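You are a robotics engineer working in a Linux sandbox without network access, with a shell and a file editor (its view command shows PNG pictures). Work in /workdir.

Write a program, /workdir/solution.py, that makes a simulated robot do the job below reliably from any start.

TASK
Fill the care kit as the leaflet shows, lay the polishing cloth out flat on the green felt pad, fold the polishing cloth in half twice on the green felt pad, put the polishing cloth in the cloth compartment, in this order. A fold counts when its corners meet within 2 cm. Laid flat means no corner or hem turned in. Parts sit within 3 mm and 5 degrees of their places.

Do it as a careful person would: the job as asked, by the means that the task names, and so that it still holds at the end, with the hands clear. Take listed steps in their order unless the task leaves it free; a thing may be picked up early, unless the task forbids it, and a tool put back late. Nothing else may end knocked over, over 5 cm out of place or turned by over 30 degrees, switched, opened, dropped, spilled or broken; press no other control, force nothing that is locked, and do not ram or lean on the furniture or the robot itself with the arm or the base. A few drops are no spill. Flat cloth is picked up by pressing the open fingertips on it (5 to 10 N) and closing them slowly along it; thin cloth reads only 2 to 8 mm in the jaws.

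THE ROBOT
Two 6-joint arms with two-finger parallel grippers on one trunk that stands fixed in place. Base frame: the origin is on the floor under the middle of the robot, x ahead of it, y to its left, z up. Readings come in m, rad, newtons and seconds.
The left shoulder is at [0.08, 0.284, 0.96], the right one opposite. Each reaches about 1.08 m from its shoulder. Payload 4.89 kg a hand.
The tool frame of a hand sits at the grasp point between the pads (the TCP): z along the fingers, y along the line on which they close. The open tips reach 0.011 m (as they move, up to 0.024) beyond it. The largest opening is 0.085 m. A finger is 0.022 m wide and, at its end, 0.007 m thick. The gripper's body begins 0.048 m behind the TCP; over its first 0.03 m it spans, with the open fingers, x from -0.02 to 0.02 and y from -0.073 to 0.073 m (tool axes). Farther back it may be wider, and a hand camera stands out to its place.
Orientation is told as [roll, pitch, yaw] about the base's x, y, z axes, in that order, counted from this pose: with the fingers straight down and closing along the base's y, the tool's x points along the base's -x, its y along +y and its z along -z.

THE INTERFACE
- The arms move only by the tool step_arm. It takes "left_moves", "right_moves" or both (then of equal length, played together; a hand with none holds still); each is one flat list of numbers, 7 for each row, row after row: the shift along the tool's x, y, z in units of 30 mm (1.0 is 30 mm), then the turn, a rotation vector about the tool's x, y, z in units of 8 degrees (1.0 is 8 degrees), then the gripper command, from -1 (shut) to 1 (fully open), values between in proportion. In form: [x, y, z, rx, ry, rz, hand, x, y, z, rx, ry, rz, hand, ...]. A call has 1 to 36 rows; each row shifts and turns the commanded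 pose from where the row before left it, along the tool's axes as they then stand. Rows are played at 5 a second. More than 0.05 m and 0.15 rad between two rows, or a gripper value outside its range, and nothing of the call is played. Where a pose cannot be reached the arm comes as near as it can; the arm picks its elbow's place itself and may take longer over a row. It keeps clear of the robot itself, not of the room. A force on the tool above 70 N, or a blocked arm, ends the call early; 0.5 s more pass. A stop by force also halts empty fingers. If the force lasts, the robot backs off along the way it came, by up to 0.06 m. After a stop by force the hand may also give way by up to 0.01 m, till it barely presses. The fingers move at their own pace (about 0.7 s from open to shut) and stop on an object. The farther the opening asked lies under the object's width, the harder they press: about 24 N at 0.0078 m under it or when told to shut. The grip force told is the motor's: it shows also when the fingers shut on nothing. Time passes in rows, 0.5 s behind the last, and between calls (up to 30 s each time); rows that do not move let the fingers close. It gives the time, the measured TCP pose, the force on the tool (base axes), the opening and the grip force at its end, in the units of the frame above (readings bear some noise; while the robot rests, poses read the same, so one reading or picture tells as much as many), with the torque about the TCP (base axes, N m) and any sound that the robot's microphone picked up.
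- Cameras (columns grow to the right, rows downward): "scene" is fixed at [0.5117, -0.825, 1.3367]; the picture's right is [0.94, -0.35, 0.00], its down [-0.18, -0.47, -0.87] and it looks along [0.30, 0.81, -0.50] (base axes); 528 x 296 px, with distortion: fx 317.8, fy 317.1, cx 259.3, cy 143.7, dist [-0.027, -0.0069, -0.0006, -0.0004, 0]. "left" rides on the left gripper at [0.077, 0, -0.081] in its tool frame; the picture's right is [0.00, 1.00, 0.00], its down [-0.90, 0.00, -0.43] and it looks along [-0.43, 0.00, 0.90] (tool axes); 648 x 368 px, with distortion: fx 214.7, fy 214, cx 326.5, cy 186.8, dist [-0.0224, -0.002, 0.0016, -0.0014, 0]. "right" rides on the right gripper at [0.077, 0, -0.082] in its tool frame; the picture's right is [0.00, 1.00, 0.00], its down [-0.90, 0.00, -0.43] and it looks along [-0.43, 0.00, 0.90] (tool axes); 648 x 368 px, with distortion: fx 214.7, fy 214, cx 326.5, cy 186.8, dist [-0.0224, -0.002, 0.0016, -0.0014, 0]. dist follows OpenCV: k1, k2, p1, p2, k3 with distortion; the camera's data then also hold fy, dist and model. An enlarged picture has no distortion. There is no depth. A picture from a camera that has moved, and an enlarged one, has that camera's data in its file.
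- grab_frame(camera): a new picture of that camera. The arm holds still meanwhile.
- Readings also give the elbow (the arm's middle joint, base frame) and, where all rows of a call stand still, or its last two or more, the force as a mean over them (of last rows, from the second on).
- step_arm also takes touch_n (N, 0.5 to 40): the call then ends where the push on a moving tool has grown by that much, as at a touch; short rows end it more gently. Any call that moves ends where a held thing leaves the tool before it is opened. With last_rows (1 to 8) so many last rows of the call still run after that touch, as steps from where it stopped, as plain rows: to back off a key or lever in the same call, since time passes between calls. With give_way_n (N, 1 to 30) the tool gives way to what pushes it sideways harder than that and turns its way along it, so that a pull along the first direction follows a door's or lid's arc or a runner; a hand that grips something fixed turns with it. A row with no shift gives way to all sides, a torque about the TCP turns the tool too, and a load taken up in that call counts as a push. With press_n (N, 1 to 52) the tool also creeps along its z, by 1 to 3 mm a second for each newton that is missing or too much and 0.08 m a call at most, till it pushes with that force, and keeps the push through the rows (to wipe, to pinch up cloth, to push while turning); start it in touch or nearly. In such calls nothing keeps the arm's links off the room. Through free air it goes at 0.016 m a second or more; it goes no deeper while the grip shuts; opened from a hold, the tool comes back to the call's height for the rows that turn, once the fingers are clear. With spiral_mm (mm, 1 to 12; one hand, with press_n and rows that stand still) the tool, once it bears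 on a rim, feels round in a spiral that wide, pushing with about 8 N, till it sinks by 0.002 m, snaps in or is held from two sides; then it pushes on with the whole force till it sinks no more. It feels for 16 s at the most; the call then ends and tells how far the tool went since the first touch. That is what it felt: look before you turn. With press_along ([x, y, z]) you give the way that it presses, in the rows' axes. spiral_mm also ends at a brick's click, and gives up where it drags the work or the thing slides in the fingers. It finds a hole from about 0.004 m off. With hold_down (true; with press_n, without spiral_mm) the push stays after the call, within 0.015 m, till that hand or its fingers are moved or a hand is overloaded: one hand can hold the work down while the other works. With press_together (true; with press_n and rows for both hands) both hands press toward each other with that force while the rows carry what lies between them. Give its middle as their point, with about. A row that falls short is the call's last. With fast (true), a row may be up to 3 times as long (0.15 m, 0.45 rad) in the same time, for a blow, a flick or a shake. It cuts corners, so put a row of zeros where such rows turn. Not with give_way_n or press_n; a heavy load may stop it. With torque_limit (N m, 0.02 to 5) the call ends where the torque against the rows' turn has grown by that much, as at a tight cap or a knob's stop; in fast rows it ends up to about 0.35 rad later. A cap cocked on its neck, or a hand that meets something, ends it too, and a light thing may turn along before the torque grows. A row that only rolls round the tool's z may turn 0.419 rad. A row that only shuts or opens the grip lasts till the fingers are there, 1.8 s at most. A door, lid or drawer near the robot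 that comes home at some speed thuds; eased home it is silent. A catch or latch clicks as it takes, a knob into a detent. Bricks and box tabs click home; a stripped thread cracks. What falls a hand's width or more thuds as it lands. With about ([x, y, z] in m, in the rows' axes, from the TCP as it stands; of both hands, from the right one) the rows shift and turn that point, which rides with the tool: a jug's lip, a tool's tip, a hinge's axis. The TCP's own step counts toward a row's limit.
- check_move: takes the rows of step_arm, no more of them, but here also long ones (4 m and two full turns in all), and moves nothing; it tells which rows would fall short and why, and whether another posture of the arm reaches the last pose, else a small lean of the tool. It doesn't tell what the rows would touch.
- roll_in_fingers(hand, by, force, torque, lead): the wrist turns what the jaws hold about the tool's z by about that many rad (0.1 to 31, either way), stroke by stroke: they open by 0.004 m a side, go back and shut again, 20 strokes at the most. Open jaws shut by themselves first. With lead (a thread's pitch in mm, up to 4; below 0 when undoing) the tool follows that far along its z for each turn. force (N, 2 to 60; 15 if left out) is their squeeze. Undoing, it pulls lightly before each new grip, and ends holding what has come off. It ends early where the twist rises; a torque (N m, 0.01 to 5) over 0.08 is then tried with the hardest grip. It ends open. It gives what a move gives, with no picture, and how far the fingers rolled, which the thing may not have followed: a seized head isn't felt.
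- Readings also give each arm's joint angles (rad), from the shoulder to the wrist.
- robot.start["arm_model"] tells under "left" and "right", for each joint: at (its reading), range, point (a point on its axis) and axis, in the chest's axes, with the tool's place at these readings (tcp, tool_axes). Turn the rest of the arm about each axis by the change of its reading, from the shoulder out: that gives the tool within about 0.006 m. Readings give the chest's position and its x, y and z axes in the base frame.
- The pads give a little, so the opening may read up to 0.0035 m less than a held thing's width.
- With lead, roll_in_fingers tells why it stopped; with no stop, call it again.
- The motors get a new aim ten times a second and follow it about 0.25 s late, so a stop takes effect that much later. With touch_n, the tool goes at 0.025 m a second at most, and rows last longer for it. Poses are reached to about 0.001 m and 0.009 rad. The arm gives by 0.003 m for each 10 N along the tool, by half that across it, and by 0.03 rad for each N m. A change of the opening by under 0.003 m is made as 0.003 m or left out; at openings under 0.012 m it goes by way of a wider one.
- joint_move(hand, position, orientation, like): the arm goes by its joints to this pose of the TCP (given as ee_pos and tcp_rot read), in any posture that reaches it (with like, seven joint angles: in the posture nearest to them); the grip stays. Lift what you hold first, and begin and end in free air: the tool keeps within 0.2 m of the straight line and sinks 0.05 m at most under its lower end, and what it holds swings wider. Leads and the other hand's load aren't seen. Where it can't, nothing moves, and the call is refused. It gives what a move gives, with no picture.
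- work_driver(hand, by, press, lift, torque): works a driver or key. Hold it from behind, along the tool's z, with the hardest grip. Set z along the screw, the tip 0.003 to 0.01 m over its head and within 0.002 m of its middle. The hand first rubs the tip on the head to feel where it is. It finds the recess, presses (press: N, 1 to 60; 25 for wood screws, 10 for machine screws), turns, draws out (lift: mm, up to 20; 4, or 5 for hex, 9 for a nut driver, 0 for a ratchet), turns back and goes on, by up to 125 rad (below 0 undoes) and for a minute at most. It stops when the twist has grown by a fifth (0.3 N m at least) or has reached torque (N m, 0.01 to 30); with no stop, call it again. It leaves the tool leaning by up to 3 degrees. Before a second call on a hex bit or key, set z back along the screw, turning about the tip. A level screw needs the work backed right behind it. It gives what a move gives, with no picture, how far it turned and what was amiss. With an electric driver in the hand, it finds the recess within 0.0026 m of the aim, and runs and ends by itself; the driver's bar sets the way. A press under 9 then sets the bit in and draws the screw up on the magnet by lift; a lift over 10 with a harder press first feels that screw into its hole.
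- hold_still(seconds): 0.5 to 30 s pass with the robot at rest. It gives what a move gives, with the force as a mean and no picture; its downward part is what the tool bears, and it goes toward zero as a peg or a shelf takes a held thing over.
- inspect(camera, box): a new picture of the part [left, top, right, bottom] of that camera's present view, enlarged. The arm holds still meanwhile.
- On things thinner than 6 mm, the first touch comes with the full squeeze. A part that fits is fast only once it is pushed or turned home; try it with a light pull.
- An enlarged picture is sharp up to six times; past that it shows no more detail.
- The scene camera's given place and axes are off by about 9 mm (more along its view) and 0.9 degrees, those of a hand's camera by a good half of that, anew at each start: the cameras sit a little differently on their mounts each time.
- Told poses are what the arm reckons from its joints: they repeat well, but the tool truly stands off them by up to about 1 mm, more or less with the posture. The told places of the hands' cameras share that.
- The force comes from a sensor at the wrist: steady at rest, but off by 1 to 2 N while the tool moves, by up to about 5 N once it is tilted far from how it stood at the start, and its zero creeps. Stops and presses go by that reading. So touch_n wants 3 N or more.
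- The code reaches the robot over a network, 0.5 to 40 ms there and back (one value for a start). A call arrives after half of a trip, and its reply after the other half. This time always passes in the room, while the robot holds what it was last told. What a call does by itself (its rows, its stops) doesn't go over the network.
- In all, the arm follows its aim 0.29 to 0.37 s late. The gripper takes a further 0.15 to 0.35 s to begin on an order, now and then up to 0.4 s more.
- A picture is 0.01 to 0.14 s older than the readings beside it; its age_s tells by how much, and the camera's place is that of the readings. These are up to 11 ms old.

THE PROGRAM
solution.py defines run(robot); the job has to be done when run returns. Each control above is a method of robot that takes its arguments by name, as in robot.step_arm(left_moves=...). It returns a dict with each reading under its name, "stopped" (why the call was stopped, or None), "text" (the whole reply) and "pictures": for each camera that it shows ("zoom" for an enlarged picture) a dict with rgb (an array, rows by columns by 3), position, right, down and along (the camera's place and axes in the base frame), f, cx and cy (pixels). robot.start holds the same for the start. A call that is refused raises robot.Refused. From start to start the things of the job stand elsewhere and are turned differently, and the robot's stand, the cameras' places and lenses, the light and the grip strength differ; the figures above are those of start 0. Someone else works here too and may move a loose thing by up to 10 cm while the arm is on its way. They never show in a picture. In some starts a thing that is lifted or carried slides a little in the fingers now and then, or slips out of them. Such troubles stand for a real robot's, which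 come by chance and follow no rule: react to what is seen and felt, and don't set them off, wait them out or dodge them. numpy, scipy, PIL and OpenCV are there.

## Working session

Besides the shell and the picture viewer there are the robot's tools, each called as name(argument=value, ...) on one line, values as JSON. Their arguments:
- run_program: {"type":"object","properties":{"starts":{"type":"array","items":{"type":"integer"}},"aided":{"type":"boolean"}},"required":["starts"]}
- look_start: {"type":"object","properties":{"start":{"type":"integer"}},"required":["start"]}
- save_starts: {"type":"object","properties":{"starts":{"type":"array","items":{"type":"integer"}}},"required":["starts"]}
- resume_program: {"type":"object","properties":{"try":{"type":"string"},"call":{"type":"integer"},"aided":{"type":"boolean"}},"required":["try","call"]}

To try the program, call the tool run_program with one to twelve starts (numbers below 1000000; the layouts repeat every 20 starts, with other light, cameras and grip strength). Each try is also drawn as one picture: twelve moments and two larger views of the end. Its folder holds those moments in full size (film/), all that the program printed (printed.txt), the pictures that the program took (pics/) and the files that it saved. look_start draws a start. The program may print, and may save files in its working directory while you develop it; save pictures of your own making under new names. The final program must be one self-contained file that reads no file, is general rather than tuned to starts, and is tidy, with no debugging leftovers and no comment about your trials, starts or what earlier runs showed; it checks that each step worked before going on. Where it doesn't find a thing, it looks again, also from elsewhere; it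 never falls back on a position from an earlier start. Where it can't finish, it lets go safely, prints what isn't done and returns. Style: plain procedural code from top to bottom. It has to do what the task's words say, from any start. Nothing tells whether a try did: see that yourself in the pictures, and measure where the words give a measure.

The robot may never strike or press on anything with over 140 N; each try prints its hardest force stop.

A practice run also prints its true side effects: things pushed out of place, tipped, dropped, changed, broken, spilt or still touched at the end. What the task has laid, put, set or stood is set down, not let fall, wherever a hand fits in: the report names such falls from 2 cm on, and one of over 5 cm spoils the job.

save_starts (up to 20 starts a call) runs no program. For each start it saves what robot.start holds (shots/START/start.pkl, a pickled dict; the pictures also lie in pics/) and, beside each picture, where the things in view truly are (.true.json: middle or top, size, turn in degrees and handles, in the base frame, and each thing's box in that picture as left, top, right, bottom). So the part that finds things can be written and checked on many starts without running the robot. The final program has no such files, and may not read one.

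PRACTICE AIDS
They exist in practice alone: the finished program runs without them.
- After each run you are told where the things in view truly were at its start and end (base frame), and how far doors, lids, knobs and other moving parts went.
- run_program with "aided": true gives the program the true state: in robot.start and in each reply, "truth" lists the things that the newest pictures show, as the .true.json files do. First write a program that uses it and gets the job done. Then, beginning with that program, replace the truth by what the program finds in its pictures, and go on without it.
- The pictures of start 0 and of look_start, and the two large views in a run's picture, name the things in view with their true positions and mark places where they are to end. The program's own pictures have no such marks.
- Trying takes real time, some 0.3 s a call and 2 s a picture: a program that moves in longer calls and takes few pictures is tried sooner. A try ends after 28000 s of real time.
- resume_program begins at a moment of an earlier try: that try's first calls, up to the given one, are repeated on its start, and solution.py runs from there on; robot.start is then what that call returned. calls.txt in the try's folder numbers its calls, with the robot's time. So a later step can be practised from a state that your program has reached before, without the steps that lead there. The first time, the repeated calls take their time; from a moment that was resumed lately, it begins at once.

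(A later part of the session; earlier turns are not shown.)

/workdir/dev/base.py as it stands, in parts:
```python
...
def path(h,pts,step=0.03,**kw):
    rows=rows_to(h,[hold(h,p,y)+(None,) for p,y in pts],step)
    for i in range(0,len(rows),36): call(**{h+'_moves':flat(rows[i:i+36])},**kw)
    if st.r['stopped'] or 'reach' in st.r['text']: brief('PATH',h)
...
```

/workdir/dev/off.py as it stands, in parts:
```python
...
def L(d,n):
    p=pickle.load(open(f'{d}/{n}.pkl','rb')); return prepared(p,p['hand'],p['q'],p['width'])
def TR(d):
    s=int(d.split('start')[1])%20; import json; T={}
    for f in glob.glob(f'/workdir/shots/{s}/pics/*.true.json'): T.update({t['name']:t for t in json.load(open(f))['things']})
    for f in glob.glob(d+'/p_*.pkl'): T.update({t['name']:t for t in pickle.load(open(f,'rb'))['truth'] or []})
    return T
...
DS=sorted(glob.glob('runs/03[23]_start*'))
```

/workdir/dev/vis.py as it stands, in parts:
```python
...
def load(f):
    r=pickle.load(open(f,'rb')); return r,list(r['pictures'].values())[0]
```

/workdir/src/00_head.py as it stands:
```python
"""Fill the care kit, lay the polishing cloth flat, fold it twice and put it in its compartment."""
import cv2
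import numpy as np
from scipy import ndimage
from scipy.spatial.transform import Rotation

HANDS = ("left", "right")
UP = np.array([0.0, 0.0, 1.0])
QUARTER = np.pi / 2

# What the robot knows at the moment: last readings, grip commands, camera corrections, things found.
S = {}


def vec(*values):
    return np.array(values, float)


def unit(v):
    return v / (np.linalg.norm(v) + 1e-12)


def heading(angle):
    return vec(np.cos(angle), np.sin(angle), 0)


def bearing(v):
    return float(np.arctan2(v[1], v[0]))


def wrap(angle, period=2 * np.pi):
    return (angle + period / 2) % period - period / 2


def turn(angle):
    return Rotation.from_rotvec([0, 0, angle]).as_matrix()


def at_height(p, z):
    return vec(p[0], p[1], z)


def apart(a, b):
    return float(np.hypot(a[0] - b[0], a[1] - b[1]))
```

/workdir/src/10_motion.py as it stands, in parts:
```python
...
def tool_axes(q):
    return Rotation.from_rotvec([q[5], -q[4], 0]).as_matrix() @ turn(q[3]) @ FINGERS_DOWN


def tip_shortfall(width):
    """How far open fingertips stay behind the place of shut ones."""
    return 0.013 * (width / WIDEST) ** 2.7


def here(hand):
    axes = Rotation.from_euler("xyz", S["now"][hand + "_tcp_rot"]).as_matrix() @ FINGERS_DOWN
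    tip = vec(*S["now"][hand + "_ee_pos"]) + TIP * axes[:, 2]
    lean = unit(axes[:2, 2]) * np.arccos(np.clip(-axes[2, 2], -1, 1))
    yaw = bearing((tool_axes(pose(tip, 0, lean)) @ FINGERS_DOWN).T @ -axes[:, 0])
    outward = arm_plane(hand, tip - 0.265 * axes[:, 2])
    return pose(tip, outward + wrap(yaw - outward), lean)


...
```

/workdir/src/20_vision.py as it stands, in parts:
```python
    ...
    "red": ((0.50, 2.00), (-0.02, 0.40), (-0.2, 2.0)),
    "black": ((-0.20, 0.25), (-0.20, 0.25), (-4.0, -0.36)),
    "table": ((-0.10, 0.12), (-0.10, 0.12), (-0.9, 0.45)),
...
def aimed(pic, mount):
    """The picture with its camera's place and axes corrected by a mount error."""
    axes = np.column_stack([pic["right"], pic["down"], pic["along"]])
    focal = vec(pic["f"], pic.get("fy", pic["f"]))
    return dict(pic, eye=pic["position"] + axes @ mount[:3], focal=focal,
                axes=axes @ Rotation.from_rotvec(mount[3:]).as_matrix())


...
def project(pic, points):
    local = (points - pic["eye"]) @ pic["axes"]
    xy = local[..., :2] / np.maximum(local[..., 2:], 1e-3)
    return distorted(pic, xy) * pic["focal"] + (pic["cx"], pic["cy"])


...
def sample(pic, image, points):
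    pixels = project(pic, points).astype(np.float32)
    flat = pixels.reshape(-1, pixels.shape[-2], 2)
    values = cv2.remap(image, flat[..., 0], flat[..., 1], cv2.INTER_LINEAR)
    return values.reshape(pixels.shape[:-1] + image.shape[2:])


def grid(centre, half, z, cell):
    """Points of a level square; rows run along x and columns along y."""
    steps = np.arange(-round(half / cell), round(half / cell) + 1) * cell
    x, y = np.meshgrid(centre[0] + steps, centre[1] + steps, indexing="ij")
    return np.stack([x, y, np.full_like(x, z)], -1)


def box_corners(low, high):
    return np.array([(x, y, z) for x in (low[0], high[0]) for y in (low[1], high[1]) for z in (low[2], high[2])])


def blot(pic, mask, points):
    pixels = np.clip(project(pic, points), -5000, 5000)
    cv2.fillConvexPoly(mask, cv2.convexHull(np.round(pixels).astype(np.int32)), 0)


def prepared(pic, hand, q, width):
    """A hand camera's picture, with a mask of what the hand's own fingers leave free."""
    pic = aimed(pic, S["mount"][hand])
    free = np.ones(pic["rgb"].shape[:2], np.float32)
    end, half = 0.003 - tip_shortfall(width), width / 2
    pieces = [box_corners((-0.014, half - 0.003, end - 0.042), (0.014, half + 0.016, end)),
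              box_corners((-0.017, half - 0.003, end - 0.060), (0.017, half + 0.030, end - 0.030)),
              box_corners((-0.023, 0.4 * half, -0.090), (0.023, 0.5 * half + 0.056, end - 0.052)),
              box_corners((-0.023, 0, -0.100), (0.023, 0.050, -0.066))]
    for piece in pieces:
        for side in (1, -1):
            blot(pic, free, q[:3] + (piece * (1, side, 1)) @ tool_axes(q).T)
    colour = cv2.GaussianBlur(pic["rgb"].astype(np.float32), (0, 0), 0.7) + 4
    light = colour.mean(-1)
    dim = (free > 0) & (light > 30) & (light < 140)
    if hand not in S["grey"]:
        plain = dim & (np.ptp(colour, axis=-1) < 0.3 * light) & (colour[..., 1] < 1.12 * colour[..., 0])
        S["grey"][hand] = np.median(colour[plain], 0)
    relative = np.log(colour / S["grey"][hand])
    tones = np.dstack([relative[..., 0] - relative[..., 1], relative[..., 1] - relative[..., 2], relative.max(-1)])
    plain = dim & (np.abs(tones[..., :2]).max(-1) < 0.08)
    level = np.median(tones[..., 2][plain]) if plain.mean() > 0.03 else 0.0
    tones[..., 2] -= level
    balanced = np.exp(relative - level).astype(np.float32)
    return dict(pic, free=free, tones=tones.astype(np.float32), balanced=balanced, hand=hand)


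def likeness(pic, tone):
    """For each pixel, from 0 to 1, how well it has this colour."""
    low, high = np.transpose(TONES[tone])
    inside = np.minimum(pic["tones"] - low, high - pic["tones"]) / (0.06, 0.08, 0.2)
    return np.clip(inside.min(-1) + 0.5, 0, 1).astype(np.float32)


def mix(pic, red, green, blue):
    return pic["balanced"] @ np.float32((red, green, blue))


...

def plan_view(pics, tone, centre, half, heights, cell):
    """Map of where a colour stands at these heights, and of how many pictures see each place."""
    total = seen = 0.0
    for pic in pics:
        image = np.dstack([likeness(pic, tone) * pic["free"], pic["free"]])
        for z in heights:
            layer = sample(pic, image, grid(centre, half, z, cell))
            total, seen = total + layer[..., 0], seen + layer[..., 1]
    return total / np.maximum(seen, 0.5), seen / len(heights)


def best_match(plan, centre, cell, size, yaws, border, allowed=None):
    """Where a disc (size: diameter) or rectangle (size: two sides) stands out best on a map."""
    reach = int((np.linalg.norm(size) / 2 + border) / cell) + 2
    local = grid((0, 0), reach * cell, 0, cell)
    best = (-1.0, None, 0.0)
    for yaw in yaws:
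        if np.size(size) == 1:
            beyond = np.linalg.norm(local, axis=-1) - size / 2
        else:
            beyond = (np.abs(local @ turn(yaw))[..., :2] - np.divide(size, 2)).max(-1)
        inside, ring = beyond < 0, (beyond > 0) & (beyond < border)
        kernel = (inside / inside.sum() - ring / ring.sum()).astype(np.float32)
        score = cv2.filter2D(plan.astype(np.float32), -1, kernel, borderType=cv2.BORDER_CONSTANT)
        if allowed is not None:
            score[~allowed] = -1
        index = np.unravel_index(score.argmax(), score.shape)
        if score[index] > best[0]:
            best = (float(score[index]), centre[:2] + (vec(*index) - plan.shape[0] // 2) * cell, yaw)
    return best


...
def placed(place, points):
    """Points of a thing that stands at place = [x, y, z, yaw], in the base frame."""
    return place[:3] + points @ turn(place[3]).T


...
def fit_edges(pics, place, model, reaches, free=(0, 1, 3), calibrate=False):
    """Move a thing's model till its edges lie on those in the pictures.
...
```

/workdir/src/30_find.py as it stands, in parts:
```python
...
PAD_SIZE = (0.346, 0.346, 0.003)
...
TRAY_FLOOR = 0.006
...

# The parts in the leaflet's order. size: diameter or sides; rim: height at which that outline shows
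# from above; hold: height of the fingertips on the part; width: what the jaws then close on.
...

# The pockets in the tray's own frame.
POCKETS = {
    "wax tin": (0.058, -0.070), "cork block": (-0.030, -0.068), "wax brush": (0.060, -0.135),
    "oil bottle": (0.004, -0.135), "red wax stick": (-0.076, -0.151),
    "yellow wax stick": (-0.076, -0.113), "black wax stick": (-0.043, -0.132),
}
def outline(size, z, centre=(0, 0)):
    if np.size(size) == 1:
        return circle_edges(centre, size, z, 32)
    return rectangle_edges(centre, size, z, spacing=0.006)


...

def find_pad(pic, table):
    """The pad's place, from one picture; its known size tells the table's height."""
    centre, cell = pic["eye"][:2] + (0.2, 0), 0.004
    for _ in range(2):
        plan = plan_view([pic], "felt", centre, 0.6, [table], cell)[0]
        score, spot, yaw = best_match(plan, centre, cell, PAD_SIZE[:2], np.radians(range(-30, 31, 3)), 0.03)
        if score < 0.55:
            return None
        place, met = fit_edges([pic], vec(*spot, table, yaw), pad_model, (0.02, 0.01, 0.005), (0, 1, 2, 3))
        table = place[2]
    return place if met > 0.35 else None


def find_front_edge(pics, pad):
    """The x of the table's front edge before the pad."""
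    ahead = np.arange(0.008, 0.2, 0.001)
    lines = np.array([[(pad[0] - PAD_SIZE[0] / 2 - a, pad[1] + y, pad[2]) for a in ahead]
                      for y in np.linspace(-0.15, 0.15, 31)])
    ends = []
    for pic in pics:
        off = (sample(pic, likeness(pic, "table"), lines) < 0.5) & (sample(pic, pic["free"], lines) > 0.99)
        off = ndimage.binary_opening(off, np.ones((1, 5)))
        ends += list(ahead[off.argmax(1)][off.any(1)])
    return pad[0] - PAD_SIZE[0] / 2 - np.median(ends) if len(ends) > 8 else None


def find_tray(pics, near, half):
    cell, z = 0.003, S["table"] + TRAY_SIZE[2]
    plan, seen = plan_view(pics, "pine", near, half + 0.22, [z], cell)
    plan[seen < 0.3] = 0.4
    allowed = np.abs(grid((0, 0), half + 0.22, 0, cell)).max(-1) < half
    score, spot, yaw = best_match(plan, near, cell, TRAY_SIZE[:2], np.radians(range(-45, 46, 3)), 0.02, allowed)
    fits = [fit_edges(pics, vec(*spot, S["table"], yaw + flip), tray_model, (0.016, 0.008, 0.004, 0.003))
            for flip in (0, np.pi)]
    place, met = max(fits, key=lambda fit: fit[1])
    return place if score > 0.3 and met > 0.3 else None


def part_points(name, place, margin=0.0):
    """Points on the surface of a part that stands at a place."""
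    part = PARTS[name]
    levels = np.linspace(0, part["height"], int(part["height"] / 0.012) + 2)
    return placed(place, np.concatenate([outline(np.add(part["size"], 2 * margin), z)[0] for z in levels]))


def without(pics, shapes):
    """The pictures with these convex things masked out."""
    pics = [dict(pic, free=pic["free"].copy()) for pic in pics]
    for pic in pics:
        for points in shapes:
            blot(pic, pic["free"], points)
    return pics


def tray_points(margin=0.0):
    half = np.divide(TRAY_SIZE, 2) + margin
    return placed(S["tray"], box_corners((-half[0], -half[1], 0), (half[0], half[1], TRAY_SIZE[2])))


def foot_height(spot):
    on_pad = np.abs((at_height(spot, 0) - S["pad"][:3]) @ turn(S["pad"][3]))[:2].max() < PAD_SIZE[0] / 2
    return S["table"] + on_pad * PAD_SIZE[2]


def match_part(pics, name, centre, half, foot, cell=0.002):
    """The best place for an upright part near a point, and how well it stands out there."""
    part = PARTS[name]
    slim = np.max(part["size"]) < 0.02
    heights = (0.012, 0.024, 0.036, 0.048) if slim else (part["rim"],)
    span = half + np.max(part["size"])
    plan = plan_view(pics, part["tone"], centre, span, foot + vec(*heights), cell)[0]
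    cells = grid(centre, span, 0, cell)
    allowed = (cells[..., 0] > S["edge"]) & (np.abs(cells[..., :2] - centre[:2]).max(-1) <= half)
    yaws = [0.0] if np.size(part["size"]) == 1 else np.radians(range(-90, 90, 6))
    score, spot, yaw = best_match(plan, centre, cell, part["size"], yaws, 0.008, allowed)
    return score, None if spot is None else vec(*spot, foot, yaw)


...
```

View /workdir/v/a.png

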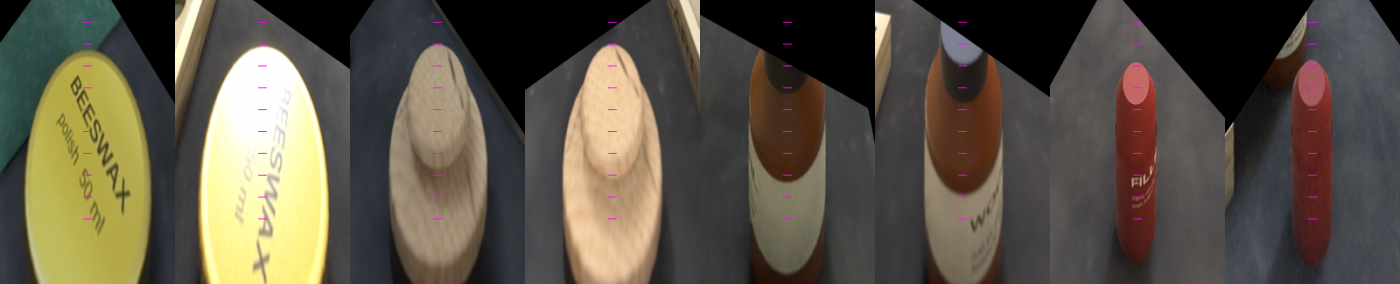

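```bash
cd /workdir && python3 - <<'EOF'
import re
s=open('src/20_vision.py').read()
old=s[s.index('def prepared(pic'):s.index('    colour = cv2.GaussianBlur(pic["rgb"]')]
new='''def prepared(pic, hand, q, width):
    """A hand camera's picture, with its colours balanced and a mask of what the fingers leave free."""
    pic = aimed(pic, S["mount"][hand])
    free = np.ones(pic["rgb"].shape[:2], np.float32)
    for low, high in finger_boxes(width):
        for side in (1, -1):
            corners = box_corners(np.subtract(low, 0.003), np.add(high, 0.003)) * (1, side, 1)
            blot(pic, free, q[:3] + corners @ tool_axes(q).T)
'''
s=s.replace(old,new)
old=s[s.index('def plan_view('):s.index('def best_match(')]
new='''def plan_view(pics, tone, centre, half, heights, cell, unseen=0.0):
    """Map of where a colour stands at these heights in all the pictures that see the place."""
    plan = np.inf
    for pic in pics:
        image = np.dstack([likeness(pic, tone) * pic["free"], pic["free"]])
        layer = np.mean([sample(pic, image, grid(centre, half, z, cell)) for z in heights], 0)
        plan = np.minimum(plan, np.where(layer[..., 1] > 0.45, layer[..., 0] / (layer[..., 1] + 1e-6), np.inf))
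    return np.where(np.isfinite(plan), plan, unseen)


'''
s=s.replace(old,new)
s=s.replace('"black": ((-0.20, 0.25), (-0.20, 0.25), (-4.0, -0.36)),','"black": ((-0.20, 0.25), (-0.20, 0.28), (-4.0, -0.55)),')
open('src/20_vision.py','w').write(s)

s=open('src/10_motion.py').read()
s=s.replace('''def here(hand):''','''def finger_boxes(width):
    """One finger and its half of the gripper's body, as boxes in the tool's axes, from the shut tip."""
    end, half = -tip_shortfall(width), width / 2
    return [((-0.011, half, end - 0.012), (0.011, half + 0.008, end)),
            ((-0.011, half, end - 0.039), (0.011, half + 0.013, end - 0.012)),
            ((-0.014, half, end - 0.057), (0.014, half + 0.027, end - 0.036)),
            ((-0.020, 0.4 * half + 0.003, -0.087), (0.020, 0.5 * half + 0.053, end - 0.058)),
            ((-0.020, 0.0, -0.100), (0.020, 0.047, -0.071))]


def here(hand):''')
open('src/10_motion.py','w').write(s)

s=open('src/30_find.py').read()
old=s[s.index("# The parts in the leaflet's order."):s.index("# The pockets in the tray's own frame.")]
new='''# The parts in the leaflet's order. size: diameter or sides; shape: heights with the share of that size
# there; shown: the rings of that shape that bear its colour; tone: that colour, and the heights at
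# which to look for it; hold: height of the fingertips on the part; width: what the jaws close on.
STICK = dict(size=0.018, shape=((0, 1), (0.052, 1), (0.062, 0.67)), shown=(0, 1, 2),
             levels=(0.010, 0.020, 0.030, 0.040, 0.050), hold=0.034, width=0.018)
PARTS = {
    "wax tin": dict(size=0.056, shape=((0, 1), (0.023, 1), (0.030, 1)), shown=(1, 2),
                    tone="yellow", levels=(0.030,), hold=0.019, width=0.056),
    "cork block": dict(size=(0.080, 0.050), shape=((0, 1), (0.030, 1)), shown=(0, 1),
                       tone="cork", levels=(0.030,), hold=0.019, width=0.050),
    "wax brush": dict(size=0.044, shape=((0, 1), (0.021, 1), (0.032, 1), (0.036, 0.64), (0.060, 0.64)), shown=(1, 2),
                      tone="beech", levels=(0.022, 0.032), hold=0.041, width=0.028),
    "oil bottle": dict(size=0.034, shape=((0, 1), (0.061, 1), (0.075, 0.62), (0.091, 0.62)), shown=(0, 1),
                       tone="brown", levels=(0.056, 0.064), hold=0.040, width=0.034),
    "red wax stick": dict(STICK, tone="red"),
    "yellow wax stick": dict(STICK, tone="yellow"),
    "black wax stick": dict(STICK, tone="black"),
}

# For each colour, how well a part has to stand out, and the mix of red, green and blue that shows its edge.
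LEAST_MATCH = {"yellow": 0.25, "cork": 0.45, "beech": 0.4, "brown": 0.15, "red": 0.25, "black": 0.15}
EDGE_MIX = {"yellow": (1, 0, -0.6), "cork": (1, 0, -0.6), "beech": (1, 0, -0.6), "brown": (2, 0, -1.7),
            "red": (2, -2, 0), "black": (-0.6, -0.6, -0.6)}

'''
s=s.replace(old,new)
s=s[:s.index('def find_pad(')]+'''def find_pad(pic, table):
    """The pad's place, from one picture; its known size tells the table's height."""
    centre, cell = pic["eye"][:2] + (0.2, 0), 0.004
    for _ in range(2):
        plan = plan_view([pic], "felt", centre, 0.6, [table], cell, unseen=0.35)
        score, spot, yaw = best_match(plan, centre, cell, PAD_SIZE[:2], np.radians(range(-30, 31, 3)), 0.03)
        if score < 0.45:
            return None
        place, met = fit_edges([pic], vec(*spot, table, yaw), pad_model, (0.02, 0.01, 0.005), (0, 1, 2, 3))
        table = place[2]
    return place if met > 0.35 else None


'''+s[s.index('def find_front_edge('):s.index('def part_points(')].replace('''    plan, seen = plan_view(pics, "pine", near, half + 0.22, [z], cell)
    plan[seen < 0.3] = 0.4
''','''    plan = plan_view(pics, "pine", near, half + 0.22, [z], cell, unseen=0.4)
''')+'''def part_rings(name, rings=None, margin=0.0):
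    """Points round a part at close heights, in its own frame, with their outward normals."""
    part = PARTS[name]
    heights, shares = np.transpose([part["shape"][k] for k in rings] if rings else part["shape"])
    levels = np.unique(np.r_[heights, np.arange(heights[0], heights[-1], 0.006)])
    found = [outline(np.multiply(part["size"], np.interp(z, heights, shares)) + 2 * margin, z) for z in levels]
    return np.concatenate([f[0] for f in found]), np.concatenate([f[1] for f in found])


def part_points(name, place, margin=0.0):
    return placed(place, part_rings(name, margin=margin)[0])


'''+s[s.index('def without('):s.index('def match_part(')]+'''def match_part(pics, name, centre, half, cell=0.002):
    """The best place for an upright part near a point, and how well it stands out there."""
    part = PARTS[name]
    span = half + np.max(part["size"])
    plan = plan_view(pics, part["tone"], centre, span, S["table"] + vec(*part["levels"]), cell)
    cells = grid(centre, span, 0, cell)
    allowed = (cells[..., 0] > S["edge"]) & (np.abs(cells[..., :2] - centre[:2]).max(-1) <= half)
    yaws = [0.0] if np.size(part["size"]) == 1 else np.radians(range(-90, 90, 6))
    score, spot, yaw = best_match(plan, centre, cell, part["size"], yaws, 0.008, allowed)
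    return score, None if spot is None else vec(*spot, foot_height(spot), yaw)


def part_model(name):
    points, normals = part_rings(name, PARTS[name]["shown"])

    def model(pic, place):
        pixels = project(pic, placed(place, points))
        hull = ConvexHull(pixels).equations
        depth = -(pixels @ hull[:, :2].T + hull[:, 2]).max(1)
        on_outline = depth < 0.0002 * pic["focal"][0] / np.linalg.norm(place[:3] - pic["eye"])
        return [(mix(pic, *EDGE_MIX[PARTS[name]["tone"]]), points[on_outline], normals[on_outline], 0.15)]
    return model


def fit_part(pic, name, place):
    free = (0, 1) if np.size(PARTS[name]["size"]) == 1 else (0, 1, 3)
    return fit_edges([pic], place, part_model(name), (0.006, 0.003, 0.002), free)


def spot_parts(pics, centre, half):
    """Note where the loose parts stand, the large ones first so that they are not taken for small ones."""
    shapes = [tray_points(0.004)] + [part_points(name, pocket_place(name), 0.003) for name in S["packed"]]
    scores = {}
    for name in PARTS:
        if name not in S["packed"]:
            scores[name], place = match_part(without(pics, shapes), name, centre, half)
            if scores[name] > LEAST_MATCH[PARTS[name]["tone"]]:
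                S["loose"][name] = place
            if name in S["loose"]:
                shapes.append(part_points(name, S["loose"][name], 0.003))
    return scores


def pocket_place(name):
    return vec(*placed(S["tray"], vec(*S["pockets"][name], TRAY_FLOOR)), S["tray"][3])


'''
open('src/30_find.py','w').write(s)
s=open('src/00_head.py').read()
s=s.replace("from scipy.spatial.transform","from scipy.spatial import ConvexHull\nfrom scipy.spatial.transform")
open('src/00_head.py','w').write(s)
EOF
cat > dev/t7.py <<'EOF'
exec(open('dev/off.py').read())
import time,collections
E=collections.defaultdict(list)
for d in DS:
    T=TR(d); P=vec(*T['green felt pad']['top']); C=P+vec(0.067,-0.385,0); s=int(d[-2:])%20
    S.update(grey={},mount={h:np.zeros(6) for h in HANDS},packed=[],loose={},pockets=POCKETS,table=0.74,base={'left':vec(.06,.42,.96),'right':vec(.06,-.42,.96)})
    S['now']=r=pickle.load(open(f'shots/{s}/start.pkl','rb'))
    p=prepared(r['pictures']['left'],'left',here('left'),0.085); pad=find_pad(p,0.75)
    S.update(pickle.load(open(d+'/calR.pk','rb'))); S['pad']=vec(*P[:2],0.74,0); S['edge']=P[0]-0.2
    t1=time.time(); sc=spot_parts([L(d,'R0'),L(d,'R1'),L(d,'R3')],C+[-0.1,-0.08,0],0.42)
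    print(d[-2:],None if pad is None else np.round((pad-[*P[:2],0.74,0])*1000),' '.join(f"{sc[n]:.2f}/{apart(S['loose'].get(n,[0,0]),T[n]['centre'])*1000:.0f}" for n in PARTS),round(time.time()-t1,1))
    pics=[L(d,os.path.basename(f)[:-4]) for f in glob.glob(d+'/p_*.pkl')]
    for n in PARTS:
        c=vec(*T[n]['centre'])
        for p in pics:
            if sample(p,p['free'],part_points(n,vec(*c[:2],0.74,np.radians(T[n].get('yaw',0)+90)),0.004)[None]).min()<0.99: continue
            s2,pl=match_part([p],n,c+[0.01,0.005,0],0.03,0.001); m=apart(pl,c); pl,met=fit_part(p,n,pl); v=unit((c-p['eye'])*[1,1,0]); e=(pl[:3]-c)*[1,1,0]
            E[n,apart(p['eye'],c)>0.045].append((s2,m*1000,met,e@v*1000,e@np.cross(UP,v)*1000,e[0]*1000,e[1]*1000))
for k in sorted(E): v=np.array(E[k]); print(k,len(v),'score min',v[:,0].min().round(2),'matcherr',v[:,1].max().round(1),'met min',v[:,2].min().round(2),'mean',v[:,3:].mean(0).round(2),'sd',v[:,3:].std(0).round(2))
EOF
python3 dev/t7.py
```

```text
20 [1. 7. 6. 1.] 0.86/1 0.91/1 0.71/1 0.32/288 0.65/2 0.57/1 0.53/8 1.9
21 [ -5.  -7.  12. -13.] 0.88/1 0.90/2 0.65/0 0.27/280 0.83/1 0.53/5 0.57/5 1.8
24 [-5.  3.  0. 11.] 0.92/0 0.93/2 0.62/3 0.41/4 0.72/1 0.65/2 0.62/4 1.6
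25 [-6. -1.  8.  9.] 0.89/0 0.83/2 0.84/2 0.26/347 0.43/2 0.74/1 0.29/1 1.5
26 [ -9.  -1.  16. -10.] 0.91/2 0.89/1 0.46/21 0.35/352 0.53/1 0.74/1 0.39/0 1.6
27 [4. 3. 1. 9.] 0.90/1 0.87/4 0.77/1 0.38/1 0.65/1 0.77/2 0.67/3 1.7
28 [-3.  1.  0.  4.] 0.89/2 0.87/2 0.32/983 0.36/381 0.75/1 0.79/1 0.32/35 1.6
29 [-5. -5.  3. -8.] 0.88/1 0.87/2 0.71/2 0.68/9 0.62/0 0.55/6 0.59/2 1.6
30 [-2. -2. -0. -9.] 0.86/1 0.90/3 0.49/13 0.36/6 0.79/1 0.79/0 0.56/2 1.5
31 [-5.  4. -8. -6.] 0.67/5 0.90/2 0.51/12 0.51/3 0.79/2 0.68/1 0.62/2 1.5
32 [-2.  3. -3.  4.] 0.91/1 0.93/3 0.63/1 0.69/9 0.75/1 0.44/5 0.26/3 1.5
33 [-0. -2. -9. -0.] 0.93/1 0.88/2 0.60/1 0.39/345 0.65/1 0.56/3 0.59/1 1.4
('black wax stick', False) 12 score min 0.03 matcherr 41.1 met min 0.33 mean [5.18 1.79 6.1  2.97] sd [15.18  5.89 14.1   7.09]
('black wax stick', True) 11 score min 0.37 matcherr 16.3 met min 0.42 mean [-2.44  0.32 -0.53  2.52] sd [4.8  1.37 1.39 4.74]
('cork block', False) 11 score min 0.92 matcherr 1.4 met min 1.0 mean [-0.16 -0.14 -0.17 -0.14] sd [0.48 0.64 0.44 0.67]
('cork block', True) 6 score min 0.88 matcherr 3.0 met min 0.77 mean [-0.98  0.02 -0.32 -0.57] sd [0.76 0.47 0.53 1.02]
('oil bottle', False) 12 score min 0.29 matcherr 1.4 met min 0.91 mean [-0.02  0.3  -0.01  0.34] sd [0.74 0.46 0.71 0.47]
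('oil bottle', True) 3 score min 0.45 matcherr 2.8 met min 0.85 mean [ 0.39  0.42 -0.2   0.41] sd [0.82 0.41 0.79 0.57]
('red wax stick', False) 12 score min 0.77 matcherr 2.2 met min 1.0 mean [ 0.09 -0.02  0.15  0.05] sd [0.68 0.67 0.66 0.68]
('red wax stick', True) 10 score min 0.55 matcherr 3.6 met min 0.98 mean [0.62 0.26 0.19 0.14] sd [0.71 0.57 0.63 0.91]
('wax brush', False) 12 score min 0.9 matcherr 2.0 met min 1.0 mean [ 0.24 -0.1   0.24 -0.08] sd [0.65 0.74 0.62 0.77]
('wax brush', True) 6 score min 0.59 matcherr 6.3 met min 0.82 mean [0.7  0.05 0.53 0.34] sd [0.74 0.53 0.58 0.77]
('wax tin', False) 12 score min 0.59 matcherr 1.4 met min 1.0 mean [0.23 0.16 0.19 0.18] sd [0.72 0.4  0.69 0.44]
('wax tin', True) 4 score min 0.39 matcherr 1.4 met min 0.72 mean [ 0.34 -0.12  0.6   0.06] sd [0.22 0.83 0.7  0.1 ]
('yellow wax stick', False) 12 score min 0.59 matcherr 2.0 met min 1.0 mean [0.04 0.3  0.05 0.29] sd [0.57 0.59 0.6  0.56]
('yellow wax stick', True) 6 score min 0.59 matcherr 5.1 met min 0.94 mean [ 0.34  0.17  0.17 -0.1 ] sd [0.82 0.61 0.68 0.83]
```

```bash
cd /workdir && python3 - <<'EOF'
s=open('src/30_find.py').read()
s=s.replace('''    cells = grid(centre, span, 0, cell)
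    allowed = (cells[..., 0] > S["edge"]) & (np.abs(cells[..., :2] - centre[:2]).max(-1) <= half)
''','''    cells = grid(centre, span, 0, cell)
    allowed = np.abs(cells[..., :2] - centre[:2]).max(-1) <= half
    allowed &= (cells[..., 0] > S["edge"]) & (cells[..., 1] > S["end"])
''')
old=s[s.index('def find_front_edge('):s.index('def find_tray(')]
new='''def table_ends(pics, start, way, across):
    """How far the table's top goes on from a point, along lines that lie side by side."""
    ahead = np.arange(0.008, 0.6, 0.001)
    lines = start + across[:, None, None] * np.cross(UP, way) + ahead[None, :, None] * way
    ends = []
    for pic in pics:
        seen = sample(pic, pic["free"], lines) > 0.99
        top = seen & (sample(pic, likeness(pic, "table"), lines) > 0.5)
        beyond = ndimage.binary_opening(seen & ~top, np.ones((1, 5)))
        room = ndimage.binary_opening(~top, np.ones((1, 90)), border_value=1)
        edge = (beyond & room)[:, 1:] & top[:, :-1]
        ends += list(ahead[1:][edge.argmax(1)][edge.any(1)])
    return np.median(ends) if len(ends) > 8 else None


'''
s=s.replace(old,new)
open('src/30_find.py','w').write(s)
s=open('dev/t7.py').read()
s=s.replace("S['edge']=P[0]-0.2\n","""S['edge']=P[0]-0.2
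    e=table_ends([L(d,'R0'),L(d,'R1'),L(d,'R3')],vec(S['edge']+0.12,C[1]-0.18,0.74),vec(0,-1,0),np.linspace(-0.1,0.1,21)); S['end']=C[1]-0.18-e
    e2=table_ends([L(d,f'L{k}') for k in range(4)],vec(P[0]-0.173,P[1],0.74),vec(-1,0,0),np.linspace(-0.15,0.15,31)); print(S['end'],e2,end=' ')
""")
s=s[:s.index("    pics=[L(d,os.path")]
open('dev/t7b.py','w').write(s)
EOF
python3 dev/t7b.py
```

```text
-0.5470000000000002 0.03300000000000002 20 [1. 7. 6. 1.] 0.86/1 0.91/1 0.71/1 0.10/817 0.65/2 0.57/1 0.53/8 1.7
-0.5480000000000002 0.03000000000000002 21 [ -5.  -7.  12. -13.] 0.88/1 0.90/2 0.65/0 0.19/1 0.81/1 0.53/5 0.57/5 1.6
-0.6480000000000001 0.027000000000000017 24 [-5.  3.  0. 11.] 0.92/0 0.93/2 0.62/3 0.41/4 0.72/1 0.65/2 0.62/4 1.7
-0.6490000000000002 0.028000000000000018 25 [-6. -1.  8.  9.] 0.89/0 0.83/2 0.84/2 0.10/746 0.43/2 0.74/1 0.29/1 1.7
-0.5970000000000002 0.035000000000000024 26 [ -9.  -1.  16. -10.] 0.91/2 0.89/1 0.46/21 0.10/770 0.53/1 0.74/1 0.39/0 1.7
-0.5990000000000002 0.036000000000000025 27 [4. 3. 1. 9.] 0.90/1 0.87/4 0.77/1 0.38/1 0.65/1 0.77/2 0.67/3 1.7
-0.5990000000000002 0.023000000000000013 28 [-3.  1.  0.  4.] 0.89/2 0.87/2 0.32/983 0.14/772 0.75/1 0.79/1 0.32/35 1.8
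-0.6980000000000002 0.03100000000000002 29 [-5. -5.  3. -8.] 0.88/1 0.87/2 0.71/2 0.68/9 0.62/0 0.55/6 0.59/2 1.8
-0.6480000000000001 0.02900000000000002 30 [-2. -2. -0. -9.] 0.86/1 0.90/3 0.49/13 0.36/6 0.79/1 0.79/0 0.56/2 1.8
-0.5490000000000002 0.026000000000000016 31 [-5.  4. -8. -6.] 0.67/5 0.90/2 0.51/12 0.51/3 0.79/2 0.68/1 0.62/2 1.8
-0.6480000000000001 0.03300000000000002 32 [-2.  3. -3.  4.] 0.91/1 0.93/3 0.63/1 0.69/9 0.75/1 0.44/5 0.26/3 1.8
-0.6480000000000001 0.025000000000000015 33 [-0. -2. -9. -0.] 0.93/1 0.88/2 0.60/1 0.39/345 0.65/1 0.56/3 0.59/1 1.7
```

```bash
cd /workdir && python3 - <<'EOF'
s=open('src/20_vision.py').read()
old=s[s.index('def plan_view('):s.index('def best_match(')]
new='''def plan_view(pics, tone, centre, half, heights, cell, unseen=0.0, strict=False):
    """Map of where a colour stands at these heights; if strict, in every picture that sees the place."""
    least, total, count = 1.0, 0.0, 0
    for pic in pics:
        image = np.dstack([likeness(pic, tone) * pic["free"], pic["free"]])
        layer = np.mean([sample(pic, image, grid(centre, half, z, cell)) for z in heights], 0)
        seen = layer[..., 1] > 0.45
        share = layer[..., 0] / (layer[..., 1] + 1e-6)
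        least, total, count = np.minimum(least, np.where(seen, share, 1)), total + seen * share, count + seen
    return np.where(count > 0, least if strict else total / np.maximum(count, 1), unseen)


'''
s=s.replace(old,new)
open('src/20_vision.py','w').write(s)
s=open('src/30_find.py').read()
s=s.replace('''    plan = plan_view(pics, part["tone"], centre, span, S["table"] + vec(*part["levels"]), cell)
''','''    slim = np.max(part["size"]) < 0.02
    plan = plan_view(pics, part["tone"], centre, span, S["table"] + vec(*part["levels"]), cell, strict=slim)
''')
open('src/30_find.py','w').write(s)
EOF
python3 dev/t7b.py | cut -d' ' -f3-
```

```text
20 [1. 7. 6. 1.] 0.86/1 0.90/2 0.66/1 0.49/1 0.65/2 0.88/1 0.53/8 1.7
21 [ -5.  -7.  12. -13.] 0.88/1 0.90/2 0.66/0 0.53/2 0.82/1 0.53/5 0.57/5 1.7
24 [-5.  3.  0. 11.] 0.88/0 0.93/2 0.58/1 0.51/4 0.72/1 0.65/2 0.62/4 1.7
25 [-6. -1.  8.  9.] 0.89/0 0.83/2 0.81/2 0.49/2 0.43/2 0.74/1 0.29/1 1.7
26 [ -9.  -1.  16. -10.] 0.91/2 0.89/1 0.46/21 0.50/1 0.78/1 0.74/1 0.39/0 1.7
27 [4. 3. 1. 9.] 0.90/1 0.88/4 0.68/1 0.48/5 0.65/1 0.77/2 0.67/3 1.8
28 [-3.  1.  0.  4.] 0.89/2 0.87/2 0.29/983 0.49/2 0.75/1 0.79/1 0.32/35 1.8
29 [-5. -5.  3. -8.] 0.88/1 0.86/2 0.64/2 0.68/9 0.62/0 0.55/6 0.59/2 1.8
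30 [-2. -2. -0. -9.] 0.86/1 0.90/3 0.47/17 0.46/4 0.79/1 0.79/0 0.56/2 1.7
31 [-5.  4. -8. -6.] 0.84/1 0.90/2 0.50/12 0.52/3 0.79/2 0.68/1 0.62/2 1.8
32 [-2.  3. -3.  4.] 0.91/1 0.93/3 0.66/1 0.69/9 0.75/1 0.44/5 0.26/3 1.8
33 [-0. -2. -9. -0.] 0.93/1 0.90/2 0.60/1 0.54/3 0.65/1 0.56/3 0.59/1 1.8
```

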